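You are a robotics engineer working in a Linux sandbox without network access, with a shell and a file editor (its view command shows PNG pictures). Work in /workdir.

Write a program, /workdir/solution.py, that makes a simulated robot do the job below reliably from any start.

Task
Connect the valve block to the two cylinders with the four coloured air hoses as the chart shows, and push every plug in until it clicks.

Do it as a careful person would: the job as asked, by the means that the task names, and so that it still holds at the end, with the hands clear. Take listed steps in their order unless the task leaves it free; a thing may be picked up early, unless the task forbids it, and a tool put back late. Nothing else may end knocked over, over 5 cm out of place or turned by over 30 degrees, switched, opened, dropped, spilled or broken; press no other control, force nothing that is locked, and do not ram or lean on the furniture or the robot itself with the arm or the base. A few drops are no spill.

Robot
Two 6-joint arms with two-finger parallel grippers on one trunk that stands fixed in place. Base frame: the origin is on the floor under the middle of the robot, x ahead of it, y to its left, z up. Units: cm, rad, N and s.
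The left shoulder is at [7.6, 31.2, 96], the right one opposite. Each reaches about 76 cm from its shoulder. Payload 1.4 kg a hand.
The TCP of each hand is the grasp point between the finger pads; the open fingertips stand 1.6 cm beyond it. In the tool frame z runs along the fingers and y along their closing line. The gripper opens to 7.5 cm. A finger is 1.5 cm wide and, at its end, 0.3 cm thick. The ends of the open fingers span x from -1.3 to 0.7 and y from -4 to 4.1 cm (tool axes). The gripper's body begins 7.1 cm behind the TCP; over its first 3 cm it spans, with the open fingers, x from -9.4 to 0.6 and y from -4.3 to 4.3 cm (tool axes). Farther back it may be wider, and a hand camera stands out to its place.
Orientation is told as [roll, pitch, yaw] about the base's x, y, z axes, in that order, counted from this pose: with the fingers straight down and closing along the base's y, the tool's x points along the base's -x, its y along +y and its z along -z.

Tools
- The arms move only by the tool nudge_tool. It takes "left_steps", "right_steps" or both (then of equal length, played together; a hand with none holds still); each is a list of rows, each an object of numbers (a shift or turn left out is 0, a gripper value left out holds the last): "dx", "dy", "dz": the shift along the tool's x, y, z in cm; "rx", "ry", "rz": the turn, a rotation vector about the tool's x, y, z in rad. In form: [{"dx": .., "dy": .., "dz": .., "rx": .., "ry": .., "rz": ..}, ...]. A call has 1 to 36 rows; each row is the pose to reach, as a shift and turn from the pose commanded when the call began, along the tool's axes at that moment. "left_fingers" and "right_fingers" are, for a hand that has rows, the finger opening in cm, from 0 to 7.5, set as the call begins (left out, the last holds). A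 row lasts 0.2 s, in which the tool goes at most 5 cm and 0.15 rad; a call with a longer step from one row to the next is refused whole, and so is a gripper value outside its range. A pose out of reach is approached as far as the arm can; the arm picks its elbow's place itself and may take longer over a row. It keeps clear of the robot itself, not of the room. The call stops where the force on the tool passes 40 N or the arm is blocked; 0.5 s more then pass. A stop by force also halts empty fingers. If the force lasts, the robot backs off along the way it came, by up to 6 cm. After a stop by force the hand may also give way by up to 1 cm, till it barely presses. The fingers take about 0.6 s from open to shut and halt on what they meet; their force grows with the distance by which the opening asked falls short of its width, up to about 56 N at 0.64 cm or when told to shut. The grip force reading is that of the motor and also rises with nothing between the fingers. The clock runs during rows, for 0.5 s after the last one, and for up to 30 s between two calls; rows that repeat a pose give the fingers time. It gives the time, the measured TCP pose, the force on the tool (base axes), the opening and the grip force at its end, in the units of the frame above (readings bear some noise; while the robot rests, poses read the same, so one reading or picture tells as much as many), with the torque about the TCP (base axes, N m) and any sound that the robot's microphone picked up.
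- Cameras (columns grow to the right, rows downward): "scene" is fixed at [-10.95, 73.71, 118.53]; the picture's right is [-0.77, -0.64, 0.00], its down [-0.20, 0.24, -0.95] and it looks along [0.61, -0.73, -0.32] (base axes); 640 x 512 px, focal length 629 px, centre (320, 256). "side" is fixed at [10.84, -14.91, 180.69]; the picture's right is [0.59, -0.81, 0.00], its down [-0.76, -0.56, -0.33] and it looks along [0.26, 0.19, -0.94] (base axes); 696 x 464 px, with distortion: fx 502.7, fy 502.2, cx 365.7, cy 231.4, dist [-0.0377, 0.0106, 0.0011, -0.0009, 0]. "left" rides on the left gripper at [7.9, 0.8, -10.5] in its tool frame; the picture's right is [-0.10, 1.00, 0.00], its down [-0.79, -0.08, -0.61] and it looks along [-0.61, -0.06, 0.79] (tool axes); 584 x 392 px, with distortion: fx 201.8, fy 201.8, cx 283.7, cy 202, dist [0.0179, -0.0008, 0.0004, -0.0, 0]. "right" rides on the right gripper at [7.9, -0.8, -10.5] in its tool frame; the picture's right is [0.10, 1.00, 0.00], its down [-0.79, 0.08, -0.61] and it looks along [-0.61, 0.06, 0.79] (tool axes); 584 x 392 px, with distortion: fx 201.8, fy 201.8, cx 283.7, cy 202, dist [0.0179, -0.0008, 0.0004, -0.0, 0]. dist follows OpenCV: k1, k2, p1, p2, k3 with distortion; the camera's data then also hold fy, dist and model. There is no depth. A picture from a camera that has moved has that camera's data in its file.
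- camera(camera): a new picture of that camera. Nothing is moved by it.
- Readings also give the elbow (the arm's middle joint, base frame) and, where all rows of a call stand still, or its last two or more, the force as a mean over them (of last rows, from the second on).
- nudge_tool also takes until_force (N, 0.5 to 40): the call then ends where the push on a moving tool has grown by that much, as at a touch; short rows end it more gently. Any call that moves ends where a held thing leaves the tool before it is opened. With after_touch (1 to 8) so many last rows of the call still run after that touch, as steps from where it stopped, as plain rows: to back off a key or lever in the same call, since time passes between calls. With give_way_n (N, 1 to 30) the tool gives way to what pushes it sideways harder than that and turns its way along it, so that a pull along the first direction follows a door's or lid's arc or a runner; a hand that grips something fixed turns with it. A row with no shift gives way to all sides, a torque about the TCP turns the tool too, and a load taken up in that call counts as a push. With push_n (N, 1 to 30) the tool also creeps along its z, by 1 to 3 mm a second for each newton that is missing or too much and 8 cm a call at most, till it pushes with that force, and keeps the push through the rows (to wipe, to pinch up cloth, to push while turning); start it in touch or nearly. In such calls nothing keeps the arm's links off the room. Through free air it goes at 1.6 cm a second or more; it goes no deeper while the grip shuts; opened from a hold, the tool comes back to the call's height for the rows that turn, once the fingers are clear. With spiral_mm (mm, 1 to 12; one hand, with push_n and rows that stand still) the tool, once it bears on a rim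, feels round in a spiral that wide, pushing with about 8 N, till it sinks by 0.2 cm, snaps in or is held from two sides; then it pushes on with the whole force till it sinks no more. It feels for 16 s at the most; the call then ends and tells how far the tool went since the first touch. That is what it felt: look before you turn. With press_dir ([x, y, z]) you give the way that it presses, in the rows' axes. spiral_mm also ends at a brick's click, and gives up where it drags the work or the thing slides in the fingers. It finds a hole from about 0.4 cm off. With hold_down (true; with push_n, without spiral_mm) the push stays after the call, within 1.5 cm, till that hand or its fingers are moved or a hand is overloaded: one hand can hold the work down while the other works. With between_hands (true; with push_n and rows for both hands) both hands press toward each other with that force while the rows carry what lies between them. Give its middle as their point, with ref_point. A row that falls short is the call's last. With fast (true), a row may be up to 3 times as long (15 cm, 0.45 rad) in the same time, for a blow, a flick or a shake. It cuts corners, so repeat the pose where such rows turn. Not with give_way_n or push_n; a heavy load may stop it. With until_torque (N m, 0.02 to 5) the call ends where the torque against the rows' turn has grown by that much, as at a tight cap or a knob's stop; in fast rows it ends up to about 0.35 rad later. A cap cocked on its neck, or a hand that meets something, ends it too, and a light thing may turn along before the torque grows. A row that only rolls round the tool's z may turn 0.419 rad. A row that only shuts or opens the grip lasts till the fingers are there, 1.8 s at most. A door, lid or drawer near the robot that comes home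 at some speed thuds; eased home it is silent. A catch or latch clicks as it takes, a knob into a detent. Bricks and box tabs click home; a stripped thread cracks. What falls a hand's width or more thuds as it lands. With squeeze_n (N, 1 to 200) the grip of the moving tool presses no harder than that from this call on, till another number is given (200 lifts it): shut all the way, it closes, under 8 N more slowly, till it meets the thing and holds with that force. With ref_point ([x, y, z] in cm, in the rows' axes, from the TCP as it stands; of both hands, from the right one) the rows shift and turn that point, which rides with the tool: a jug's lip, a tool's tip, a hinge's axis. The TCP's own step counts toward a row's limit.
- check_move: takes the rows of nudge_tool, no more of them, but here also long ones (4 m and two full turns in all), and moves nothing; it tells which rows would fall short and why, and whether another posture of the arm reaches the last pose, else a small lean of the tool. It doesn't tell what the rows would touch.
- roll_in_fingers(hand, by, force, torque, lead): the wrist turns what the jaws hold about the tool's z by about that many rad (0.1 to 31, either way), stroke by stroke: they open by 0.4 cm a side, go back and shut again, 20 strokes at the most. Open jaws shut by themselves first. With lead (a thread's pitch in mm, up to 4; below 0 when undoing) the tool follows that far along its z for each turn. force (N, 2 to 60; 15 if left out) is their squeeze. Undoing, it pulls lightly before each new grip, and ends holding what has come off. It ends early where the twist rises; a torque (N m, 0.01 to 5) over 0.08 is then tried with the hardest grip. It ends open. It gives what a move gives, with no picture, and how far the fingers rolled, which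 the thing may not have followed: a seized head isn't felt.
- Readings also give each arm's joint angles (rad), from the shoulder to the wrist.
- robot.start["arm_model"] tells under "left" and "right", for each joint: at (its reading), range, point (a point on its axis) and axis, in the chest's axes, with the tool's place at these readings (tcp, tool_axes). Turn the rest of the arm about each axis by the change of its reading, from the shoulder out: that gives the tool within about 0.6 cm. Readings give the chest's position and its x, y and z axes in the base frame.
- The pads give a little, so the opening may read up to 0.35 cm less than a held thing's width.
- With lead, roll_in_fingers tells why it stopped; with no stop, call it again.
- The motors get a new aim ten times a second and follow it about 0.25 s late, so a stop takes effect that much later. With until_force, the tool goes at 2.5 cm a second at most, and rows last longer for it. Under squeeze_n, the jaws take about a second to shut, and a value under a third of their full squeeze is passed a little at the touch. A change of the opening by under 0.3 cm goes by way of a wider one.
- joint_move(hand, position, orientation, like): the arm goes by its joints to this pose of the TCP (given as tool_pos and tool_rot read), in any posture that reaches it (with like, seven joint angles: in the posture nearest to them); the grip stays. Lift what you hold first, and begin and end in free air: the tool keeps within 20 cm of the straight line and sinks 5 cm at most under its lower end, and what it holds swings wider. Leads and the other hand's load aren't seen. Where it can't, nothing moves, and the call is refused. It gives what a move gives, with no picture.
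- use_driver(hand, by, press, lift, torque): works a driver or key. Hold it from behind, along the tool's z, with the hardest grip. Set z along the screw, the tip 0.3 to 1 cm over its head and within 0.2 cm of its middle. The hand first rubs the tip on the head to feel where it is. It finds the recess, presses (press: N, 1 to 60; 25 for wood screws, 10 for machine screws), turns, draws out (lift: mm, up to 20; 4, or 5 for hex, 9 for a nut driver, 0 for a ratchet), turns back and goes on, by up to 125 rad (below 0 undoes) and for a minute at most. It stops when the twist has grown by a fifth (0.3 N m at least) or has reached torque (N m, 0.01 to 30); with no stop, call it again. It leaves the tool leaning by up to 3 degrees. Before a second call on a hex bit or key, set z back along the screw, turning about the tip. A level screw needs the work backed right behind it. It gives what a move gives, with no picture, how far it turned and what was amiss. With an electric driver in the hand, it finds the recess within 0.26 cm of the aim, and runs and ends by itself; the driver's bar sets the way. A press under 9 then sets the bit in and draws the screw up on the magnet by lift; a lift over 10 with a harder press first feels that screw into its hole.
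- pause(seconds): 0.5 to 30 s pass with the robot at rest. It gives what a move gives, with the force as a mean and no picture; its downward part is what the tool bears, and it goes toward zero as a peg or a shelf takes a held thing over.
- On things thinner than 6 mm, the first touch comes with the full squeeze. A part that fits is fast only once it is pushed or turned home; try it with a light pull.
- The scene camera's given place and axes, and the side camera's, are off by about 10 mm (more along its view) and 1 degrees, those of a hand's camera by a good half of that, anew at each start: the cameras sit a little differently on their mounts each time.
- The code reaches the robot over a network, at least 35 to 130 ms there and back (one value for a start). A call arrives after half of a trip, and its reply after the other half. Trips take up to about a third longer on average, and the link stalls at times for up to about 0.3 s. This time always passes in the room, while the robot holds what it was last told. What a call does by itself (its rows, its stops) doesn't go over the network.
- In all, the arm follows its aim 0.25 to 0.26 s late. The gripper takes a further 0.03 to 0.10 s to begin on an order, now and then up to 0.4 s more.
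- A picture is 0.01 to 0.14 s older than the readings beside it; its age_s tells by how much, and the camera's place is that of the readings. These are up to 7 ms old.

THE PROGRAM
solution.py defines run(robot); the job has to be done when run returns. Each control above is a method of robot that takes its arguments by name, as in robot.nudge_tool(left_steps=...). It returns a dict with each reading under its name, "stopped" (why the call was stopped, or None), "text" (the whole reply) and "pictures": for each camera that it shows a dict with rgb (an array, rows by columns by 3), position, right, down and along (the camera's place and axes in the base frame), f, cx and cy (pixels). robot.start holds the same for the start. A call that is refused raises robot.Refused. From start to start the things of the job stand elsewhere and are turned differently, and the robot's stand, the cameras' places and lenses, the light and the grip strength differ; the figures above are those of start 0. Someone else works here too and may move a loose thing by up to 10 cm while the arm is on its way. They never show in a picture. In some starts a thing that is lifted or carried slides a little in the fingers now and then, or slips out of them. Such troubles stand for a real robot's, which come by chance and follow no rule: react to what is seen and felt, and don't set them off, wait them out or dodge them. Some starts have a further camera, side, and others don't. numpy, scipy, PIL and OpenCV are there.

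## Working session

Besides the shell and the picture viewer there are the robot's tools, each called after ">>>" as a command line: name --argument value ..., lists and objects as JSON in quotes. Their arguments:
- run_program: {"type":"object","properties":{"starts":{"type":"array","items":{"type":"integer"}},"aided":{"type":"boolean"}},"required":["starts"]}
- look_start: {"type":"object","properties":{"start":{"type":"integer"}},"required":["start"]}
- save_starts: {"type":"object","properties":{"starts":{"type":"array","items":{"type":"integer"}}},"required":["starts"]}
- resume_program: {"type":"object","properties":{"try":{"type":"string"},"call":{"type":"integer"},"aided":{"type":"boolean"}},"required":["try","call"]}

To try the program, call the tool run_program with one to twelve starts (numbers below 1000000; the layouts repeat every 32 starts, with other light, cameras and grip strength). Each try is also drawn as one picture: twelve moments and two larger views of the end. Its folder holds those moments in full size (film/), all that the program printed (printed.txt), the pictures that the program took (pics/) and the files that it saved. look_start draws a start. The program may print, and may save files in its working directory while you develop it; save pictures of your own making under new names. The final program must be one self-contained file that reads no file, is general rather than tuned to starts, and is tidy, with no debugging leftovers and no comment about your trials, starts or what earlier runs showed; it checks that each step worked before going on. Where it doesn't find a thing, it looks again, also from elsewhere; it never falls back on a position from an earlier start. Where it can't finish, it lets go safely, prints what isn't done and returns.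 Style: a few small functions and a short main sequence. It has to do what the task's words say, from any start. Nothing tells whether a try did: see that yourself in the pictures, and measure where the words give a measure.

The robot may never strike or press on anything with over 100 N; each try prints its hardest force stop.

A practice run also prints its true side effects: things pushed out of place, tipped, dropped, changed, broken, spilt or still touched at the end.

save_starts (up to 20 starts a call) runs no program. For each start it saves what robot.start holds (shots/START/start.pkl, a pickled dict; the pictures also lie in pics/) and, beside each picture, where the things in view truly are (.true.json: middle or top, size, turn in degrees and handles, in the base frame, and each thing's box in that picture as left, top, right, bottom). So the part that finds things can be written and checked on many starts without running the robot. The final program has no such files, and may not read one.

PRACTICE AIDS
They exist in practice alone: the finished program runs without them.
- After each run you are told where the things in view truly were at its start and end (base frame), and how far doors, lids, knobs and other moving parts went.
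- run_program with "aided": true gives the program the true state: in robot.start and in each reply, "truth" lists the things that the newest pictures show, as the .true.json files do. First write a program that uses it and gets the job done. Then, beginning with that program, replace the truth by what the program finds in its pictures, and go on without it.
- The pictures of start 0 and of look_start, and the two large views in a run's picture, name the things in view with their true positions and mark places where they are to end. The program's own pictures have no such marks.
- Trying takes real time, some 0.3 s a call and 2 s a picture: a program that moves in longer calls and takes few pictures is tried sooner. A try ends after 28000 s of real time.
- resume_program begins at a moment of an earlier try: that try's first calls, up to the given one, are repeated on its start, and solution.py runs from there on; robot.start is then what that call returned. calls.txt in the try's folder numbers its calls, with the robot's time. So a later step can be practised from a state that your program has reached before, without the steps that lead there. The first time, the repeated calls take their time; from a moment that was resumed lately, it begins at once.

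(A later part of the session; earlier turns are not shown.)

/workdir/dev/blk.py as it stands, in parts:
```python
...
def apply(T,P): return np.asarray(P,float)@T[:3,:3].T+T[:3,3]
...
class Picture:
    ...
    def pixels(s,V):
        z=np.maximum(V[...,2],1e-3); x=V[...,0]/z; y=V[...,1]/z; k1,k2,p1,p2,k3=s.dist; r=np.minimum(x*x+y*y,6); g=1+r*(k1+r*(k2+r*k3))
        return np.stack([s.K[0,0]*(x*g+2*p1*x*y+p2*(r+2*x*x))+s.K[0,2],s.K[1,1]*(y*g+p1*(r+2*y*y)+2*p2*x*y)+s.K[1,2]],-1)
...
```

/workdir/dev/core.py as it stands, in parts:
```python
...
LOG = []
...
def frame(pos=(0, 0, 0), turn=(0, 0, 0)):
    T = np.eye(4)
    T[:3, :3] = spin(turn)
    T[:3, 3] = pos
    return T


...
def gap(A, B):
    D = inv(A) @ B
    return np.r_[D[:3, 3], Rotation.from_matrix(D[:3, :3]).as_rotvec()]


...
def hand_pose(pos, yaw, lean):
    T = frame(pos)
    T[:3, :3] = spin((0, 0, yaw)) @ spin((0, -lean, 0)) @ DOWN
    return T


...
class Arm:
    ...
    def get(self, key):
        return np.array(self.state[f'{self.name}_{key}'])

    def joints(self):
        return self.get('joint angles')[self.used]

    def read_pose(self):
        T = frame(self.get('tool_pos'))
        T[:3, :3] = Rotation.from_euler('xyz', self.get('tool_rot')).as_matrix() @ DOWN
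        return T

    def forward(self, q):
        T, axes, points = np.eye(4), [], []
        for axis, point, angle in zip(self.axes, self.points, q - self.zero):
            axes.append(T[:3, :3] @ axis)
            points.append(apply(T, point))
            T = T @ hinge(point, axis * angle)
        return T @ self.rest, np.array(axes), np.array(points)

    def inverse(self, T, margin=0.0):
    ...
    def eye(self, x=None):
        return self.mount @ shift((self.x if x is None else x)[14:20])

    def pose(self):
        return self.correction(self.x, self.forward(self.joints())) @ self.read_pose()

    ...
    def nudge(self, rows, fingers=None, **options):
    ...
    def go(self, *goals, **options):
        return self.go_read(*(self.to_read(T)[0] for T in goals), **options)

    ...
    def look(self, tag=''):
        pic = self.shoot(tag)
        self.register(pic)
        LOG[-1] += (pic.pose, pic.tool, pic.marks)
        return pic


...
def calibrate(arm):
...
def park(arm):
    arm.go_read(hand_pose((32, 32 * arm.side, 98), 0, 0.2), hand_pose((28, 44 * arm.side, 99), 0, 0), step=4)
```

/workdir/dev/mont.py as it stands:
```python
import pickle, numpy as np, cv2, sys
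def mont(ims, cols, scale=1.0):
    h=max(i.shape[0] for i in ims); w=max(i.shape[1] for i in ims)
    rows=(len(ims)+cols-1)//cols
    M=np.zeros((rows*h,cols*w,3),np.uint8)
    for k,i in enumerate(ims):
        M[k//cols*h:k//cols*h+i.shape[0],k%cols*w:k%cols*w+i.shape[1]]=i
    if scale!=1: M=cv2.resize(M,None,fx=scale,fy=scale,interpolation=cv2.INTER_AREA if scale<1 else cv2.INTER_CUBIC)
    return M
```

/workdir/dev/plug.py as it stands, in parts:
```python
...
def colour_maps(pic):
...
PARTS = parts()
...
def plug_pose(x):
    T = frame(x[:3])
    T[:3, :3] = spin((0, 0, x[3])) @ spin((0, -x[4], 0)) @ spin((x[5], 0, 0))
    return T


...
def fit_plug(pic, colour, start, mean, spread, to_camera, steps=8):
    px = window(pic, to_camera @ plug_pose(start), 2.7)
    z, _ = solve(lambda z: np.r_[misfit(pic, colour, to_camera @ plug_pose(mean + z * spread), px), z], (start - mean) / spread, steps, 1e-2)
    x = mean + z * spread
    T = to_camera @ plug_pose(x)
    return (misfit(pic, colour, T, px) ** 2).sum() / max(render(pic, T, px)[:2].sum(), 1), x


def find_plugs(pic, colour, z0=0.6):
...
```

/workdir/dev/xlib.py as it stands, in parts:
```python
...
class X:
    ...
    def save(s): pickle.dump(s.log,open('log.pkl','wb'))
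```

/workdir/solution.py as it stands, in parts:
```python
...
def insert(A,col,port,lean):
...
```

View /workdir/dev/out/a.png

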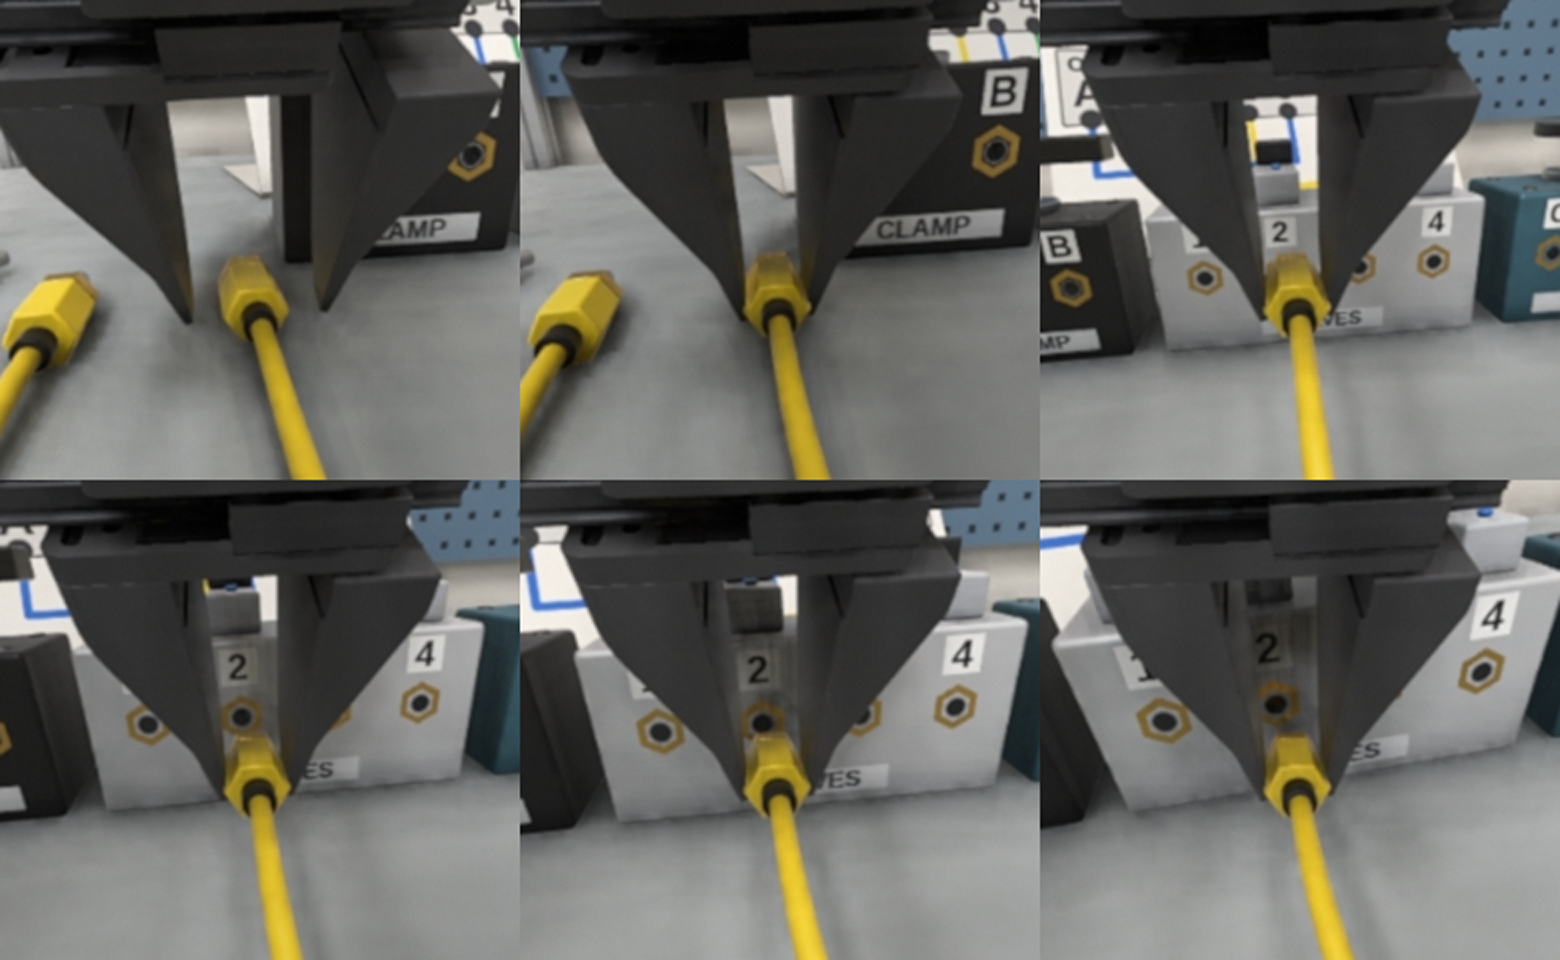

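```bash
cd /workdir; cat > dev/t8.py <<'E'
import pickle,numpy as np,sys
np.set_printoptions(precision=3,suppress=True,linewidth=200)
L=pickle.load(open(sys.argv[1],'rb'))
for e in L:
    if e[0]=='nudge' and e[1]=='left':
        r=e[2]; print(r['time'],r['left_tool_pos'],r['left_tool_rot'],r['left_force'],r['left_ft_torque'],r['left_joint angles'])
import json
s=pickle.load(open('shots/10/start.pkl','rb')); print(s['arm_model']['left'])
E
python3 dev/t8.py runs/007_start10/log.pkl; cut -c1-300 runs/007_start10/calls.txt | tail -15
```

```text
4.9 [33.83, 8.35, 92.79] [-0.002, -0.542, -0.003] [-0.1, 1.1, 0.2] [0.0, 0.09, -0.01] [0.754, 0.08, 0.0, 1.983, 0.663, 1.93, 0.674]
8.6 [36.42, 0.53, 88.61] [-0.007, -0.141, -0.072] [-5.9, 4.9, -1.9] [-0.03, -0.08, 0.02] [0.738, 0.654, 0.0, 1.311, 1.059, 1.651, 0.66]
10.5 [35.6, -4.92, 86.48] [-0.014, -0.581, 0.335] [-1.8, 2.7, -0.7] [0.0, 0.01, -0.03] [0.983, 0.665, 0.0, 1.415, 0.883, 2.126, 1.262]
12.2 [38.49, 2.85, 83.37] [-0.002, -0.578, -0.06] [1.5, -3.6, -0.5] [0.06, 0.06, 0.06] [0.78, 0.45, 0.0, 1.92, 0.314, 1.939, 0.634]
14.0 [37.71, 15.15, 86.19] [0.003, -0.34, -0.529] [-1.0, -0.1, -2.3] [0.02, -0.11, 0.07] [0.436, 0.251, 0.0, 2.023, 0.527, 1.543, -0.087]
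16.1 [35.24, 17.24, 90.53] [-0.04, 0.056, 0.019] [-4.8, 1.4, -0.9] [0.03, -0.05, -0.04] [0.333, 0.403, 0.0, 1.649, 1.129, 1.513, 0.353]
18.3 [36.02, 23.39, 88.77] [0.061, -0.733, -0.4] [0.5, -1.1, 0.9] [0.0, 0.06, 0.03] [0.199, -0.239, 0.0, 2.55, 0.098, 1.497, -0.15]
20.1 [37.77, 20.1, 87.48] [-0.009, -0.586, 0.027] [-1.1, 1.0, -0.9] [-0.03, -0.03, -0.07] [0.361, 0.005, 0.0, 2.316, 0.265, 1.775, 0.328]
24.8 [43.03, 20.05, 81.26] [0.1, -0.55, -2.155] [-1.0, 0.3, 0.4] [-0.04, -0.01, 0.02] [0.129, 0.642, 0.0, 1.672, 0.991, 1.035, -2.046]
29.2 [42.16, 20.46, 77.55] [0.016, -0.584, -0.064] [-0.2, 0.6, -0.9] [-0.03, 0.01, -0.09] [0.298, 0.419, 0.0, 2.309, -0.155, 1.714, 0.197]
30.4 [42.51, 20.47, 76.36] [0.008, -0.592, -0.051] [0.4, -0.2, 0.9] [-0.01, 0.07, 0.0] [0.295, 0.468, 0.0, 2.309, -0.211, 1.714, 0.204]
32.1 [42.47, 20.49, 76.28] [0.018, -0.595, -0.052] [-0.4, 0.6, 0.6] [-0.03, -0.02, 0.0] [0.298, 0.469, 0.0, 2.313, -0.218, 1.724, 0.206]
33.4 [42.05, 20.64, 81.04] [0.017, -0.569, -0.053] [2.6, -1.4, -2.8] [-0.02, -0.1, 0.03] [0.295, 0.311, 0.0, 2.262, 0.017, 1.717, 0.206]
35.6 [38.63, -0.91, 82.34] [-0.017, -0.581, -0.066] [-3.4, 5.0, 0.8] [-0.11, -0.04, -0.01] [0.838, 0.555, 0.0, 1.803, 0.332, 1.95, 0.679]
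37.5 [41.66, -0.64, 79.78] [-0.014, -0.529, -0.08] [-3.9, 2.5, 0.5] [0.05, -0.02, 0.04] [0.768, 0.688, 0.0, 1.681, 0.342, 1.887, 0.616]
38.9 [43.2, -0.67, 79.72] [-0.01, -0.497, -0.077] [-3.6, 1.5, -0.1] [-0.02, -0.05, 0.03] [0.738, 0.742, 0.0, 1.576, 0.412, 1.861, 0.599]
40.1 [43.16, -0.71, 79.76] [-0.009, -0.499, -0.084] [1.8, 0.1, -0.5] [-0.01, -0.06, 0.0] [0.74, 0.74, 0.0, 1.578, 0.412, 1.859, 0.593]
59.9 [44.57, -0.37, 79.06] [0.03, -0.307, -0.157] [-7.4, -2.5, 3.8] [0.06, 0.07, 0.08] [0.684, 0.923, 0.0, 1.232, 0.733, 1.749, 0.508]
62.1 [44.83, -0.76, 79.13] [0.035, -0.336, -0.166] [-9.7, -2.1, 2.9] [0.12, -0.53, 0.15] [0.695, 0.916, 0.0, 1.244, 0.703, 1.77, 0.506]
63.7 [42.73, -0.52, 89.01] [0.012, -0.539, -0.093] [3.7, -2.5, -0.6] [-0.03, 0.08, -0.01] [0.759, 0.578, 0.0, 1.47, 0.663, 1.904, 0.595]
{'at': [0.52168, 0.2419, 0.0, 1.44793, 1.44443, 1.56399, 0.51941], 'range': [[-2.58309, 3.01942], [-1.53589, 2.05949], [0.0, 0.0], [0.03491, 3.05433], [-1.53589, 1.53589], [0.03491, 3.10669], [-2.05949, 2.05949]], 'point': [[6.0, 30.0, -4.09], [7.73, 29.0, 0.0], [7.73, 29.0, 0.0], [13.22, 25.85, 25.63], [34.93, 13.37, 28.68], [38.4, 11.38, 21.31], [34.98, 13.31, 17.75]], 'axis': [[0.0, 0.0, -1.0], [0.4983, 0.867, 0.0], [0.0, 0.0, 0.0], [0.4983, 0.867, 0.0], [0.4983, 0.867, 0.0], [0.867, -0.4983, 0.0072], [-0.0029, 0.0095, 1.0]], 'slides': [False, False, False, False, False, False, False], 'tcp': [30.62, 13.2, 4.64], 'tool_axes': [[-1.0, 0.0022, -0.0029], [0.0023, 1.0, -0.0095], [0.0029, -0.0095, -1.0]]}
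30 37.5 s nudge_tool
31 37.6 s camera
32 38.9 s nudge_tool
33 39.0 s camera
34 40.1 s nudge_tool
35 40.2 s camera
36 59.9 s nudge_tool
37 60.1 s camera
38 60.5 s camera
39 60.7 s camera
40 62.1 s nudge_tool
41 63.7 s nudge_tool
42 63.9 s camera
43 64.1 s camera
44 64.2 s camera
```

View /workdir/runs/007_start10/film.png

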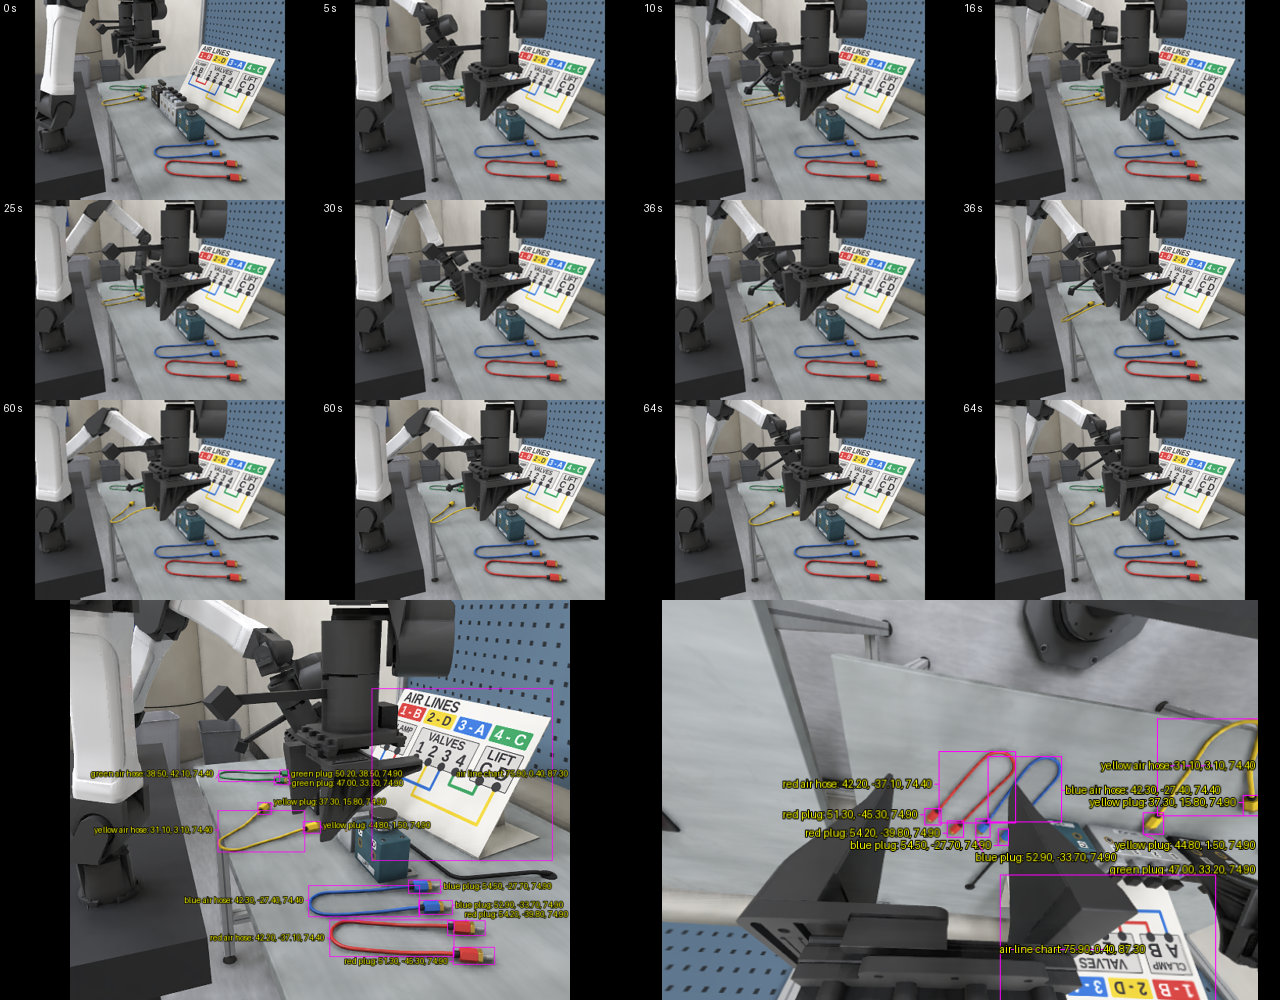

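```bash
cd /workdir
cat > dev/t9.py <<'E'
import sys; sys.path.insert(0,'/workdir/dev')
from plug import *
from mont import *
from PIL import Image
np.set_printoptions(precision=2,suppress=True,linewidth=200)
L=pickle.load(open('runs/007_start10/log.pkl','rb'))
ims=[]
for e in L:
    if e[0]=='cam' and e[4] in('down','shut','held'):
        pic=Picture(e[2]['pictures']['left']); pic.pose,pic.tool=e[5],e[6]; colour_maps(pic)
        to=inv(pic.pose)@pic.tool@inv(hand_pose((0,0,0),0,0.55)); m=np.array([0.5,0,-0.7,0,0,np.pi/6*(e[4]!='down')])
        er,x=fit_plug(pic,'yellow',m,m,np.array([.7,.15,.5,.03,.2,.1]),to,12); print(e[4],round(er,2),x[:3],np.degrees(x[3:]), 'tool',pic.tool[:3,3], np.degrees(np.arcsin(pic.tool[0,2])))
        T=to@plug_pose(x); c=pic.pixels(T[:3,3]).astype(int); k=6
        im=cv2.resize(e[2]['pictures']['left']['rgb'][c[1]-40:c[1]+40,c[0]-40:c[0]+40],None,fx=k,fy=k,interpolation=cv2.INTER_CUBIC); raw=im.copy()
        for P,col in zip(PARTS,((255,0,0),(0,255,0),(0,255,255),(255,0,255))):
            uv=(pic.pixels(apply(T,P))-c+40+.5)*k-.5
            cv2.polylines(im,[cv2.convexHull(uv.astype(np.int32))],True,col,1)
        ims+=[im[::-1,::-1]]
Image.fromarray(mont(ims[:6],3)).save('dev/out/a.png')
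E
python3 dev/t9.py; cat shots/10/*scene*.true.json | head -c 2500; ls shots/10 shots/10/*
```

```text
down 0.14 [ 0.41  0.14 -0.77] [5.35 2.32 1.23] tool [-5.61 22.83  1.63] 31.75911999314423
shut 0.29 [ 0.15  0.01 -0.52] [-0.13  2.1  24.59] tool [-5.57 22.91  1.49] 31.99367848620069
held 0.25 [ 0.45  0.04 -0.66] [ 0.95  2.74 24.16] tool [-8.78  1.97  7.53] 32.11981912309582
held 0.44 [ 0.4   0.02 -0.57] [ 0.45  5.04 26.67] tool [-5.99  2.03  4.99] 29.01857881110404
held 0.45 [ 0.49  0.03 -0.65] [ 0.85  3.88 27.83] tool [-4.48  1.96  4.9 ] 27.184132769979243
held 0.45 [ 0.46  0.03 -0.64] [ 0.93  3.67 28.19] tool [-4.51  1.97  4.88] 27.120587945397535
held 0.37 [ 0.51  0.02 -0.74] [ 0.94  1.53 18.64] tool [-3.6   1.95  4.35] 15.912138579594636
shots/10/start.pkl

shots/10:
pics
start.pkl

shots/10/pics:
000_left.json
000_left.png
000_left.true.json
000_right.json
000_right.png
000_right.true.json
000_scene.json
000_scene.png
000_scene.true.json
000_side.json
000_side.png
000_side.true.jsoncat: 'shots/10/*scene*.true.json': No such file or directory
```

View /workdir/dev/out/a.png

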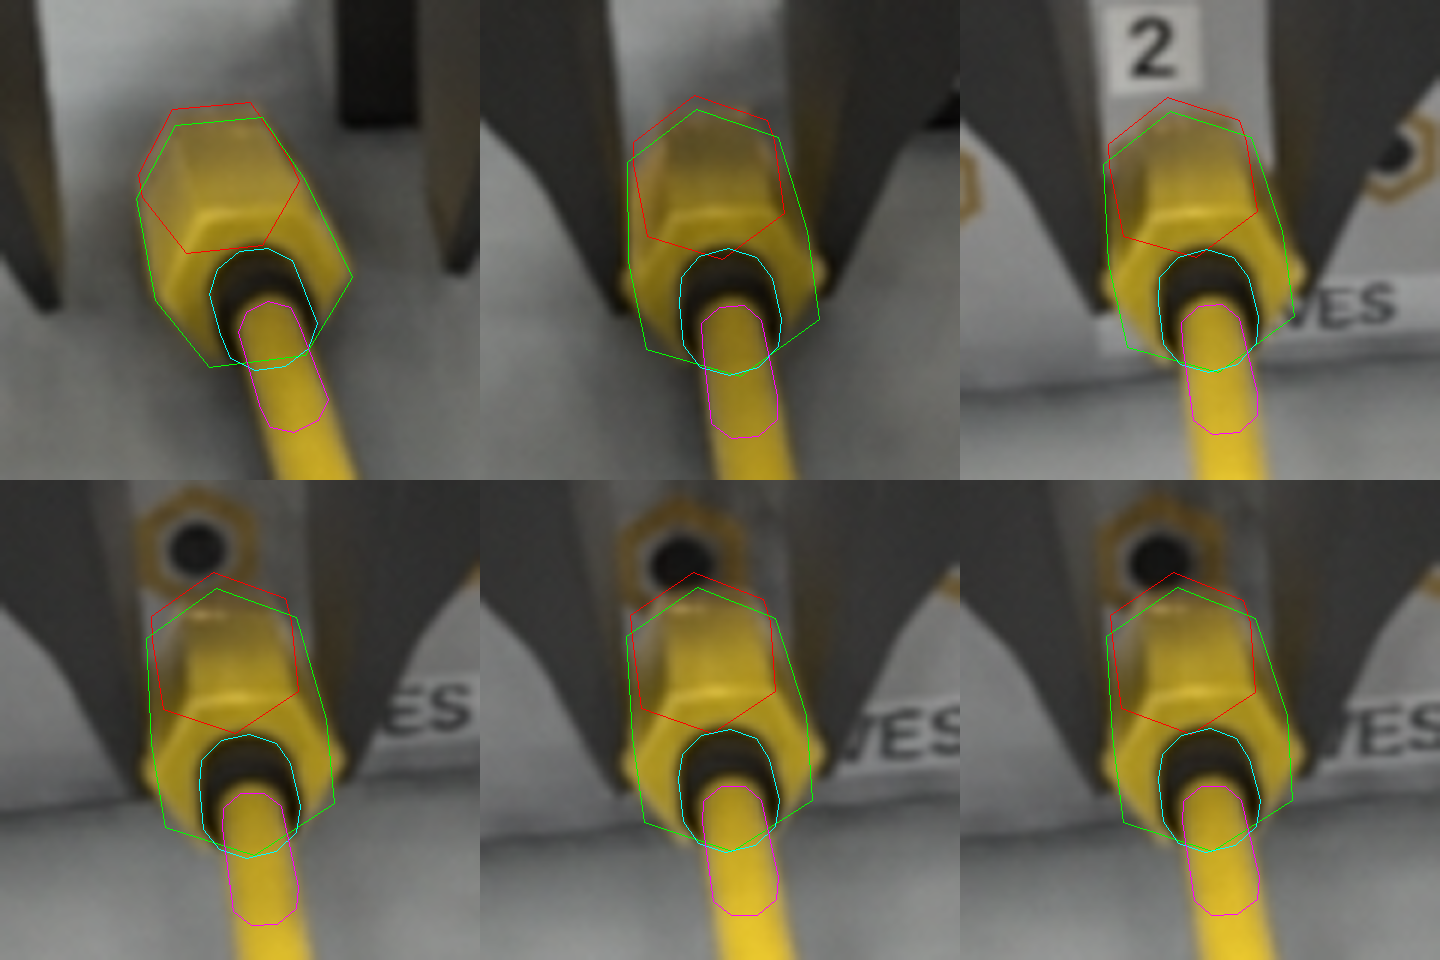

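```bash
cd /workdir
cat > solution.py <<'E'
import sys; sys.path.insert(0,'/workdir/dev')
from plug import *
import pickle
np.set_printoptions(precision=2,suppress=True,linewidth=200)
def show(A,tag,r):
    T=A.pose(); print(tag,T[:3,3],'F',A.get('force'),'w',A.get('grip_width'),A.get('grasp_force'),r['stopped'],{k:v for k,v in r.items() if not k.startswith(('left_','right_','chest','truth','text','pictures','stopped','left j','right j','time'))})
def truth(A,col):
    print([ (t['centre'],t.get('yaw'),t.get('tilt')) for t in A.state['truth'] if t['name']==col+' plug'])
def film(A,tag):
    LOG.append(('fix',tag,A.robot.camera(camera='scene')['pictures']['scene']['rgb'],A.robot.camera(camera='side')['pictures']['side']['rgb']))
def pick(A,col,near,lean=0.55):
    x=np.array(near,float)
    for back,up in ((5,12),(1.5,3.5)):
        d=np.array([np.cos(x[3]),np.sin(x[3]),0]); A.go(hand_pose(x[:3]-back*d+[0,0,up],x[3],lean),fingers=4.2)
        pic=A.look('hover'); F=find_plugs(pic,col); e,x=min(F,key=lambda f:np.linalg.norm(f[1][:2]-x[:2]))
        if np.cos(x[3])<0: x[3]+=np.pi
    d=np.array([np.cos(x[3]),np.sin(x[3]),0]); P=x[:3]-0.5*d
    A.go(hand_pose(P+[0,0,2],x[3],lean))
    A.go(hand_pose(P+[0,0,0.6],x[3],lean),step=0.5); A.look('down')
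    show(A,'shut',A.nudge([np.zeros(6)]*3,fingers=0)); inhand(A,col,lean)
    A.go(hand_pose(P+[0,0,6],x[3],lean)); truth(A,col)
    return lean
def inhand(A,col,lean):
    pic=A.look('held'); colour_maps(pic)
    to=inv(A.eye())@inv(hand_pose((0,0,0),0,lean)); m=np.array([0.5,0,-0.7,0,0,0])
    e,x=fit_plug(pic,col,m,m,np.array([.7,.15,.5,.03,.01,.1]),to,12); print('held',round(e,2),x[:3],np.degrees(x[3:]))
    return pic,inv(hand_pose((0,0,0),0,lean))@plug_pose(np.r_[x[:5],0])
KP=np.array([80,80,80,10,10,10.])
def jac(A,q,point):
    F,axes,points=A.forward(q); return np.cross(axes,apply(F,point)-points).T/100
def insert(A,col,port,lean):
    y=PORTS[port]
    A.go(hand_pose((-9,y,7),0,lean)); pic,H=inhand(A,col,lean)
    for dist in (5.5,4.0,4.0):
        goal=frame((-dist,y,PORT_Z))@inv(H); A.go(goal,step=1.5); pic,H=inhand(A,col,lean); print('plug at',gap(frame((0,y,PORT_Z)),pic.tool@H),pic.marks)
    truth(A,col)
    q0=A.joints(); aim=A.forward(q0)[0]; T0=aim.copy(); d=(T0@H)[:3,0]; tip=apply(H,(3.2,0,0)); P0=A.pose()@H; off=A.read_pose()@inv(aim)
    for adv,f in ((0.4,0),(0.8,0),(1.2,1),(1.6,2),(2.0,4),(2.0,8),(2.0,12),(2.0,16),(2.0,20),(2.0,0)):
        q=A.inverse(frame(d*adv)@T0)[0]; qc=q+jac(A,q,tip).T@(f*d)/KP; new=A.forward(qc)[0]; g=gap(aim,new); n=int(max(2,np.ceil(np.linalg.norm(g[3:])/0.03),np.ceil(np.linalg.norm(g[:3])/1)))
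        r=A.nudge([g*k/n for k in range(1,n+1)]); aim=new
        LOG.append(('push',qc,A.joints(),A.get('force'),A.get('ft_torque'),A.forward(A.joints())))
        print(adv,f,'plug',gap(frame((0,y,PORT_Z)),A.pose()@H),'F',A.get('force'),'dq',qc-A.joints(),r['stopped'],[l for l in r['text'].split('\n') if 'sound' in l or 'click' in l])
        if f in(4,20): inhand(A,col,lean); truth(A,col)
    pic,H=inhand(A,col,lean); print('plug at',gap(frame((0,y,PORT_Z)),pic.tool@H),pic.marks); film(A,'in')
    show(A,'open',A.nudge([np.zeros(6)]*3,fingers=3.2))
    T=A.pose(); show(A,'away',A.go(frame((-1,0,4))@T,frame((-6,0,10))@T)); A.look('after'); truth(A,col); film(A,'after')
def run(robot):
    st=dict(robot.start); L,R=Arm(robot,'left',st),Arm(robot,'right',st)
    try:
        park(R); calibrate(L)
        lean=pick(L,'yellow',(-5,22.8,.6,.1,0,0)); insert(L,'yellow','2',lean)
    finally:
        pickle.dump(LOG,open('log.pkl','wb'))
E
python3 -c "
import json
for t in json.load(open('shots/10/pics/000_scene.true.json')): print({k:v for k,v in t.items() if k!='box'})" | cut -c1-330 | grep -v plug
```

```text
Traceback (most recent call last):
  File "<string>", line 3, in <module>
    for t in json.load(open('shots/10/pics/000_scene.true.json')): print({k:v for k,v in t.items() if k!='box'})
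                                                                                         ^^^^^^^
AttributeError: 'str' object has no attribute 'items'
```

>>> run_program --starts '[10]' --aided true

```text
start 10: the program ran to its end; ended at 57 s after 53 calls; force stops 0; side effects: none; picture: runs/008_start10/film.png
truly, at the start (base frame, cm): red air hose middle [42.2, -37.1, 74.4]; red plug middle [54.2, -39.8, 74.9], turned -27.0 degrees; red plug middle [51.3, -45.3, 74.9], turned -27.0 degrees; yellow air hose middle [31.7, 22.8, 74.4]; yellow plug middle [43.2, 27.1, 74.9], turned 8.0 degrees; yellow plug middle [43.9, 20.9, 74.9], turned 7.0 degrees; blue air hose middle [42.3, -27.4, 74.4]; blue plug middle [54.5, -27.7, 74.9], turned -17.0 degrees; blue plug middle [52.9, -33.7, 74.9], turned -14.0 degrees; green air hose middle [38.5, 42.1, 74.4]; green plug middle [50.2, 38.5, 74.9], turned -32.0 degrees; green plug middle [47.0, 33.2, 74.9], turned -30.0 degrees
truly, at the end (base frame, cm): red air hose middle [42.2, -37.1, 74.4]; red plug middle [54.2, -39.8, 74.9], turned -27.0 degrees; red plug middle [51.3, -45.3, 74.9], turned -27.0 degrees; yellow air hose middle [24.4, 10.2, 74.3]; yellow plug middle [36.6, 15.1, 74.9], turned 92.0 degrees; yellow plug middle [35.6, 4.2, 74.9], turned 120.0 degrees; blue air hose middle [42.3, -27.4, 74.4]; blue plug middle [54.5, -27.7, 74.9], turned -17.0 degrees; blue plug middle [52.9, -33.7, 74.9], turned -14.0 degrees; green air hose middle [38.5, 42.1, 74.4]; green plug middle [50.2, 38.5, 74.9], turned -32.0 degrees; green plug middle [47.0, 33.2, 74.9], turned -30.0 degrees
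0.03 0.01]
[46.71 -1.84  0.    0.26] [-1.02  0.79  2.12  1.05  4.33] [-0.18  0.61  0.49]
shut [-4.47 23.05  1.42] F [ 0.1 -0.2  1.2] w 1.93 59.9 None {}
held 0.11 [-0.52 -0.01 -0.67] [1.15 0.52 1.5 ]
[([43.2, 27.1, 74.9], -84.0, 90), ([43.1, 21.2, 79.5], 158.0, 89)]
held 0.15 [-0.56  0.04 -0.57] [2.13 1.49 5.49]
held 0.33 [-0.52  0.   -0.6 ] [1.38 1.18 3.04]
plug at [-5.57  0.02 -0.01 -0.    0.01 -0.02] 20
held 0.24 [-0.46  0.   -0.67] [1.43 0.95 2.69]
plug at [-4.08 -0.36  0.02 -0.01  0.   -0.01] 19
held 0.27 [-0.47  0.01 -0.66] [1.45 0.91 2.23]
plug at [-4.   -0.14 -0.01 -0.    0.   -0.01] 19
[([36.3, 15.9, 74.9], -39.0, 90), ([44.5, -0.1, 78.5], 150.0, 89)]
0.4 0 plug [-3.7  -0.06  0.01  0.   -0.   -0.  ] F [-3.6  3.8  0.3] dq [-0.    0.01 -0.01  0.01 -0.   -0.  ] None []
0.8 0 plug [-3.15 -0.09  0.02  0.   -0.    0.  ] F [-4.4  2.4  0.5] dq [-0.    0.   -0.01  0.01 -0.    0.  ] None []
1.2 1 plug [-3.06 -0.05  0.01  0.01  0.   -0.  ] F [-3.5  1.8  0.9] dq [-0.01  0.   -0.01 -0.02  0.   -0.  ] None []
1.6 2 plug [-3.   -0.02 -0.07  0.01  0.02 -0.01] F [-8.   5.4  1.5] dq [-0.01  0.   -0.02 -0.05  0.02  0.  ] None []
2.0 4 plug [-2.91  0.05  0.02  0.01  0.02 -0.01] F [-7.2  2.3 -0.2] dq [-0.02  0.01 -0.03 -0.1   0.04  0.  ] None []
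held 0.22 [-0.45  0.   -0.68] [1.36 0.79 1.94]
[([36.3, 15.9, 74.9], -25.0, 90), ([45.3, -0.1, 78.5], 153.0, 87)]
2.0 8 plug [-2.79  0.07  0.08  0.01  0.03 -0.01] F [-11.3   0.9   0.7] dq [-0.03 -0.   -0.04 -0.18  0.08  0.  ] None []
2.0 12 plug [-2.64  0.14  0.09  0.01  0.02 -0.01] F [-18.7   5.    2.2] dq [-0.04 -0.01 -0.05 -0.25  0.12  0.  ] None []
2.0 16 plug [-4.22  0.54 -0.39  0.03  0.09 -0.02] F [-1.   0.   0.9] dq [-0.06 -0.02 -0.07 -0.39  0.18  0.  ] stopped in row 4 (left hand): the arm was blocked; the commanded pose is now the measured one []
2.0 20 plug [-2.94  0.24 -0.06  0.02  0.04 -0.  ] F [-9.7  4.2  0.1] dq [-0.07 -0.04 -0.07 -0.44  0.19 -0.01] None []
held 0.25 [-0.45  0.01 -0.68] [1.29 0.83 2.58]
[([36.7, 16.0, 74.9], -26.0, 90), ([45.3, 0.1, 78.4], 152.0, 86)]
2.0 0 plug [-13.65   3.64  -1.97   0.16   0.38  -0.14] F [-0.1 -0.7 -0.2] dq [-0.06  0.04 -0.13 -0.29  0.15  0.05] None []
held 0.09 [-0.35 -0.01 -0.76] [0.79 0.57 2.87]
plug at [-13.49   3.81  -2.15   0.16   0.39  -0.14] 15
open [-13.11   5.71   2.72] F [0.5 1.3 0. ] w 3.24 0.0 None {'stops so far': 1}
away [-19.     5.56  12.61] F [ 2.6 -0.9 -1.2] w 3.24 0.0 None {'stops so far': 1}
[([36.6, 15.1, 74.9], 92.0, 90), ([35.6, 4.2, 74.9], 120.0, 90)]
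```

```bash
cd /workdir; cat > dev/view.py <<'E'
import sys; sys.path.insert(0,'/workdir/dev')
from mont import *
from PIL import Image
# usage: view.py run tags cols scale [crop x0 x1 y0 y1] [from to]
L=pickle.load(open('runs/%s/log.pkl'%sys.argv[1],'rb')); tags=sys.argv[2].split(','); cols=int(sys.argv[3]); sc=float(sys.argv[4])
c=[int(v) for v in sys.argv[5].split(',')] if len(sys.argv)>5 and sys.argv[5]!='-' else None
ims=[]
for e in L:
    if e[0]=='cam' and e[4] in tags:
        im=np.ascontiguousarray(e[2]['pictures'][e[1]]['rgb'][::-1,::-1]); ims.append(im if c is None else im[c[2]:c[3],c[0]:c[1]])
    if e[0]=='fix' and e[1] in tags: ims+=list(e[2:])
print(len(ims))
if len(sys.argv)>6: ims=eval('ims[%s]'%sys.argv[6])
Image.fromarray(mont(ims,cols,sc)).save('dev/out/a.png')
E
python3 dev/view.py 008_start10 held 3 4 240,360,140,260 2:8; python3 -c "
import json
d=json.load(open('shots/10/pics/000_scene.true.json')); print(d.keys())
for t in d['things']: print({k:v for k,v in t.items() if k!='box'})" | cut -c1-330 | head
```

```text
8
dict_keys(['time_s', 'things'])
{'name': 'red air hose', 'centre': [42.2, -37.1, 74.4], 'corners': [[37.2, -31.6, 74.3], [34.7, -35.4, 74.3], [49.1, -44.2, 74.9], [52.0, -38.7, 74.9]], 'top_z': 74.9}
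{'name': 'red plug', 'centre': [54.2, -39.8, 74.9], 'size': [1.8, 2.1, 5.4], 'yaw': -27.0, 'tilt': 90, 'foot_top_z': [74.0, 75.8]}
{'name': 'red plug', 'centre': [51.3, -45.3, 74.9], 'size': [1.8, 2.1, 5.4], 'yaw': -27.0, 'tilt': 90, 'foot_top_z': [74.0, 75.8]}
{'name': 'yellow air hose', 'centre': [31.7, 22.8, 74.4], 'corners': [[40.7, 26.8, 74.9], [24.5, 24.5, 74.3], [25.0, 19.5, 74.3], [41.4, 20.6, 74.9]], 'top_z': 74.9}
{'name': 'yellow plug', 'centre': [43.2, 27.1, 74.9], 'size': [1.8, 2.1, 5.4], 'yaw': 8.0, 'tilt': 90, 'foot_top_z': [74.0, 75.8]}
{'name': 'yellow plug', 'centre': [43.9, 20.9, 74.9], 'size': [1.8, 2.1, 5.4], 'yaw': 7.0, 'tilt': 90, 'foot_top_z': [74.0, 75.8]}
{'name': 'blue air hose', 'centre': [42.3, -27.4, 74.4], 'corners': [[35.7, -23.6, 74.3], [34.5, -27.3, 74.3], [50.5, -33.0, 74.9], [52.1, -27.0, 74.9]], 'top_z': 74.9}
{'name': 'blue plug', 'centre': [54.5, -27.7, 74.9], 'size': [1.8, 2.1, 5.4], 'yaw': -17.0, 'tilt': 90, 'foot_top_z': [74.0, 75.8]}
{'name': 'blue plug', 'centre': [52.9, -33.7, 74.9], 'size': [1.8, 2.1, 5.4], 'yaw': -14.0, 'tilt': 90, 'foot_top_z': [74.0, 75.8]}
```

View /workdir/dev/out/a.png

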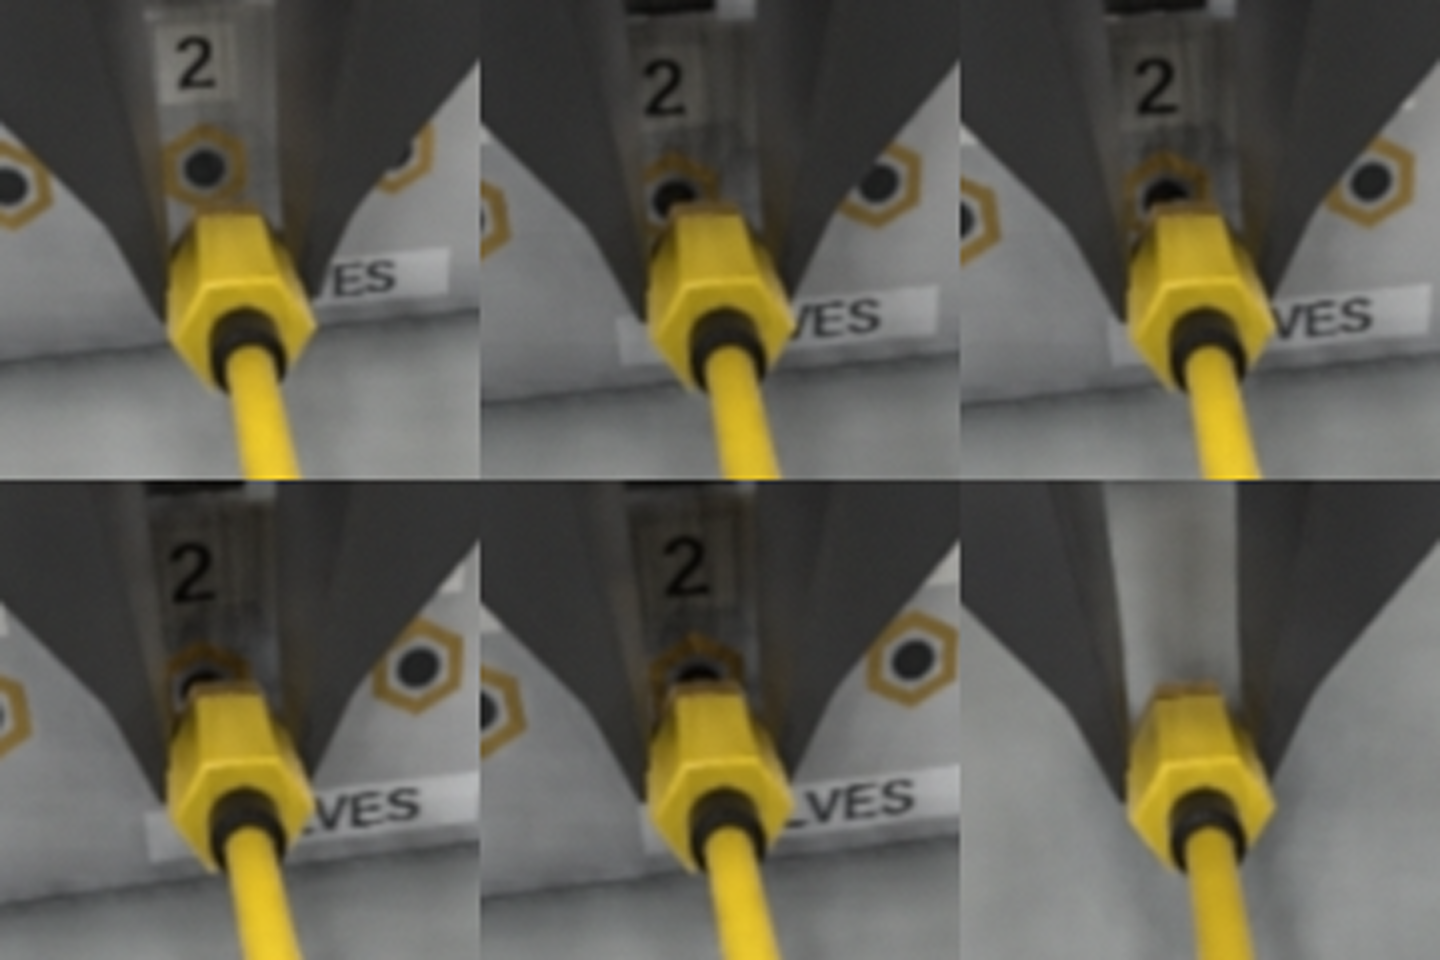

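```bash
cd /workdir
python3 - <<'E'
s=open('solution.py').read()
a=s.index("def insert(")
s=s[:a]+'''def insert(A,B,col,port,lean):
    y=PORTS[port]
    A.go(hand_pose((-9,y,7),0,lean)); pic,H=inhand(A,col,lean)
    B.go(hand_pose((-12,-18,16),0.6,0.4),hand_pose((-6.5,-5.5,6),1.25,0.6))
    for dist in (5.5,4.0,4.0,4.0):
        goal=frame((-dist,y,PORT_Z))@inv(H); A.go(goal,step=1.5); pic,H=inhand(A,col,lean); print('plug at',gap(frame((0,y,PORT_Z)),pic.tool@H),pic.marks)
    truth(A,col); B.look('sideview'); LOG[-1]+=(pic.tool@H,)
    q0=A.joints(); aim=A.forward(q0)[0]; T0=aim.copy(); d=(T0@H)[:3,0]; tip=apply(H,(3.2,0,0))
    for adv,f in ((0.4,0),(0.8,0),(1.2,1),(1.6,2),(2.0,4),(2.0,8),(2.0,12)):
        q=A.inverse(frame(d*adv)@T0)[0]; qc=q+jac(A,q,tip).T@(f*d)/KP; new=A.forward(qc)[0]; g=gap(aim,new); n=int(max(2,np.ceil(np.linalg.norm(g[3:])/0.03),np.ceil(np.linalg.norm(g[:3])/1)))
        r=A.nudge([g*k/n for k in range(1,n+1)]); aim=new
        print(adv,f,'plug',gap(frame((0,y,PORT_Z)),A.pose()@H),'F',A.get('force'),r['stopped'],[l for l in r['text'].split('\\n') if 'sound' in l or 'click' in l])
        B.look('sideview'); LOG[-1]+=(A.pose()@H,)
    truth(A,col)
def run(robot):
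    st=dict(robot.start); L,R=Arm(robot,'left',st),Arm(robot,'right',st)
    try:
        park(L); calibrate(R); park(R); calibrate(L)
        lean=pick(L,'yellow',(-4.5,22.8,.6,.1,0,0)); insert(L,R,'yellow','2',lean)
    finally:
        pickle.dump(LOG,open('log.pkl','wb'))
'''
open('solution.py','w').write(s)
E
```

```text
(no output)
```

>>> run_program --starts '[10]' --aided true

```text
start 10: the program ran to its end; ended at 70 s after 66 calls; force stops 0; side effects: al yellow hose b is still touched; picture: runs/009_start10/film.png
truly, at the start (base frame, cm): red air hose middle [42.2, -37.1, 74.4]; red plug middle [54.2, -39.8, 74.9], turned -27.0 degrees; red plug middle [51.3, -45.3, 74.9], turned -27.0 degrees; yellow air hose middle [31.7, 22.8, 74.4]; yellow plug middle [43.2, 27.1, 74.9], turned 8.0 degrees; yellow plug middle [43.9, 20.9, 74.9], turned 7.0 degrees; blue air hose middle [42.3, -27.4, 74.4]; blue plug middle [54.5, -27.7, 74.9], turned -17.0 degrees; blue plug middle [52.9, -33.7, 74.9], turned -14.0 degrees; green air hose middle [38.5, 42.1, 74.4]; green plug middle [50.2, 38.5, 74.9], turned -32.0 degrees; green plug middle [47.0, 33.2, 74.9], turned -30.0 degrees
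truly, at the end (base frame, cm): red air hose middle [42.2, -37.1, 74.4]; red plug middle [54.2, -39.8, 74.9], turned -27.0 degrees; red plug middle [51.3, -45.3, 74.9], turned -27.0 degrees; yellow air hose middle [31.3, 2.7, 75.6]; yellow plug middle [36.2, 15.9, 74.9], turned -23.0 degrees; yellow plug middle [45.5, 0.1, 78.5], turned 163.0 degrees; blue air hose middle [42.3, -27.4, 74.4]; blue plug middle [54.5, -27.7, 74.9], turned -17.0 degrees; blue plug middle [52.9, -33.7, 74.9], turned -14.0 degrees; green air hose middle [38.5, 42.1, 74.4]; green plug middle [50.2, 38.5, 74.9], turned -32.0 degrees; green plug middle [47.0, 33.2, 74.9], turned -30.0 degrees; air line chart middle [75.9, 0.4, 87.3], turned -79.0 degrees
right block 0.7690660953521729 True 25 [47.25 -2.94 -0.02]
[25, 23, 25, 23, 15, 20, 25] [-0.1   0.02  0.07 -0.03]
[47.88 -2.93 -0.01  0.04] [-1.11  0.99 -0.52  2.02 -2.78] [-0.07  0.2   0.96]
left block 0.7781331539154053 True 25 [45.47 -3.21 -0.07]
[25, 20, 22, 20, 12, 20, 24] [0.01 0.01 0.02 0.  ]
[46.73 -1.87 -0.    0.29] [-0.97  0.72  2.09  1.06  4.31] [-0.17  0.61  0.48]
shut [-4.57 22.98  1.39] F [-0.6  0.3  0.8] w 1.94 60.0 None {}
held 0.12 [-0.48 -0.02 -0.57] [2.18 0.51 0.01]
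[([43.2, 27.2, 75.0], -84.0, 90), ([43.3, 21.0, 79.6], -173.0, 89)]
held 0.11 [-0.44 -0.   -0.55] [2.12 1.18 1.07]
held 0.19 [-0.41  0.01 -0.59] [2.19 0.82 0.68]
plug at [-5.68 -1.17  0.9  -0.03 -0.01 -0.02] 10
held 0.2 [-0.36 -0.01 -0.63] [1.96 0.64 1.36]
plug at [-4.77 -1.27  0.47 -0.02  0.01 -0.04] 11
held 0.26 [-0.37 -0.02 -0.62] [1.54 0.77 1.27]
plug at [-3.32  0.24 -0.14 -0.01 -0.01  0.01] 16
held 0.29 [-0.36 -0.02 -0.62] [1.49 0.7  1.33]
plug at [-3.64  0.33 -0.21 -0.   -0.    0.01] 16
[([36.2, 15.9, 74.9], -19.0, 90), ([45.0, 0.4, 78.3], -176.0, 89)]
0.4 0 plug [-3.4   0.13 -0.19 -0.   -0.    0.01] F [-1.   2.6  0.3] None []
0.8 0 plug [-3.08  0.05 -0.11 -0.   -0.    0.01] F [-2.   1.3 -0.3] None []
1.2 1 plug [-3.02  0.08 -0.08  0.01  0.    0.01] F [-1.8  1.2 -0.8] None []
1.6 2 plug [-3.01  0.09 -0.07  0.01  0.    0.01] F [-2.1  2.1  0.5] None []
2.0 4 plug [-3.    0.09 -0.06  0.01  0.    0.01] F [-3.3  0.7  0.5] None []
2.0 8 plug [-2.99  0.1  -0.06  0.01  0.    0.01] F [-2.7  1.   0.9] None []
2.0 12 plug [-2.99  0.1  -0.06  0.01  0.    0.01] F [-3.   2.2  0.8] None []
[([36.2, 15.9, 74.9], -23.0, 90), ([45.5, 0.1, 78.5], 163.0, 89)]
```

```bash
cd /workdir; python3 dev/view.py 009_start10 sideview 3 3.2 220,380,110,240
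```

```text
8
```

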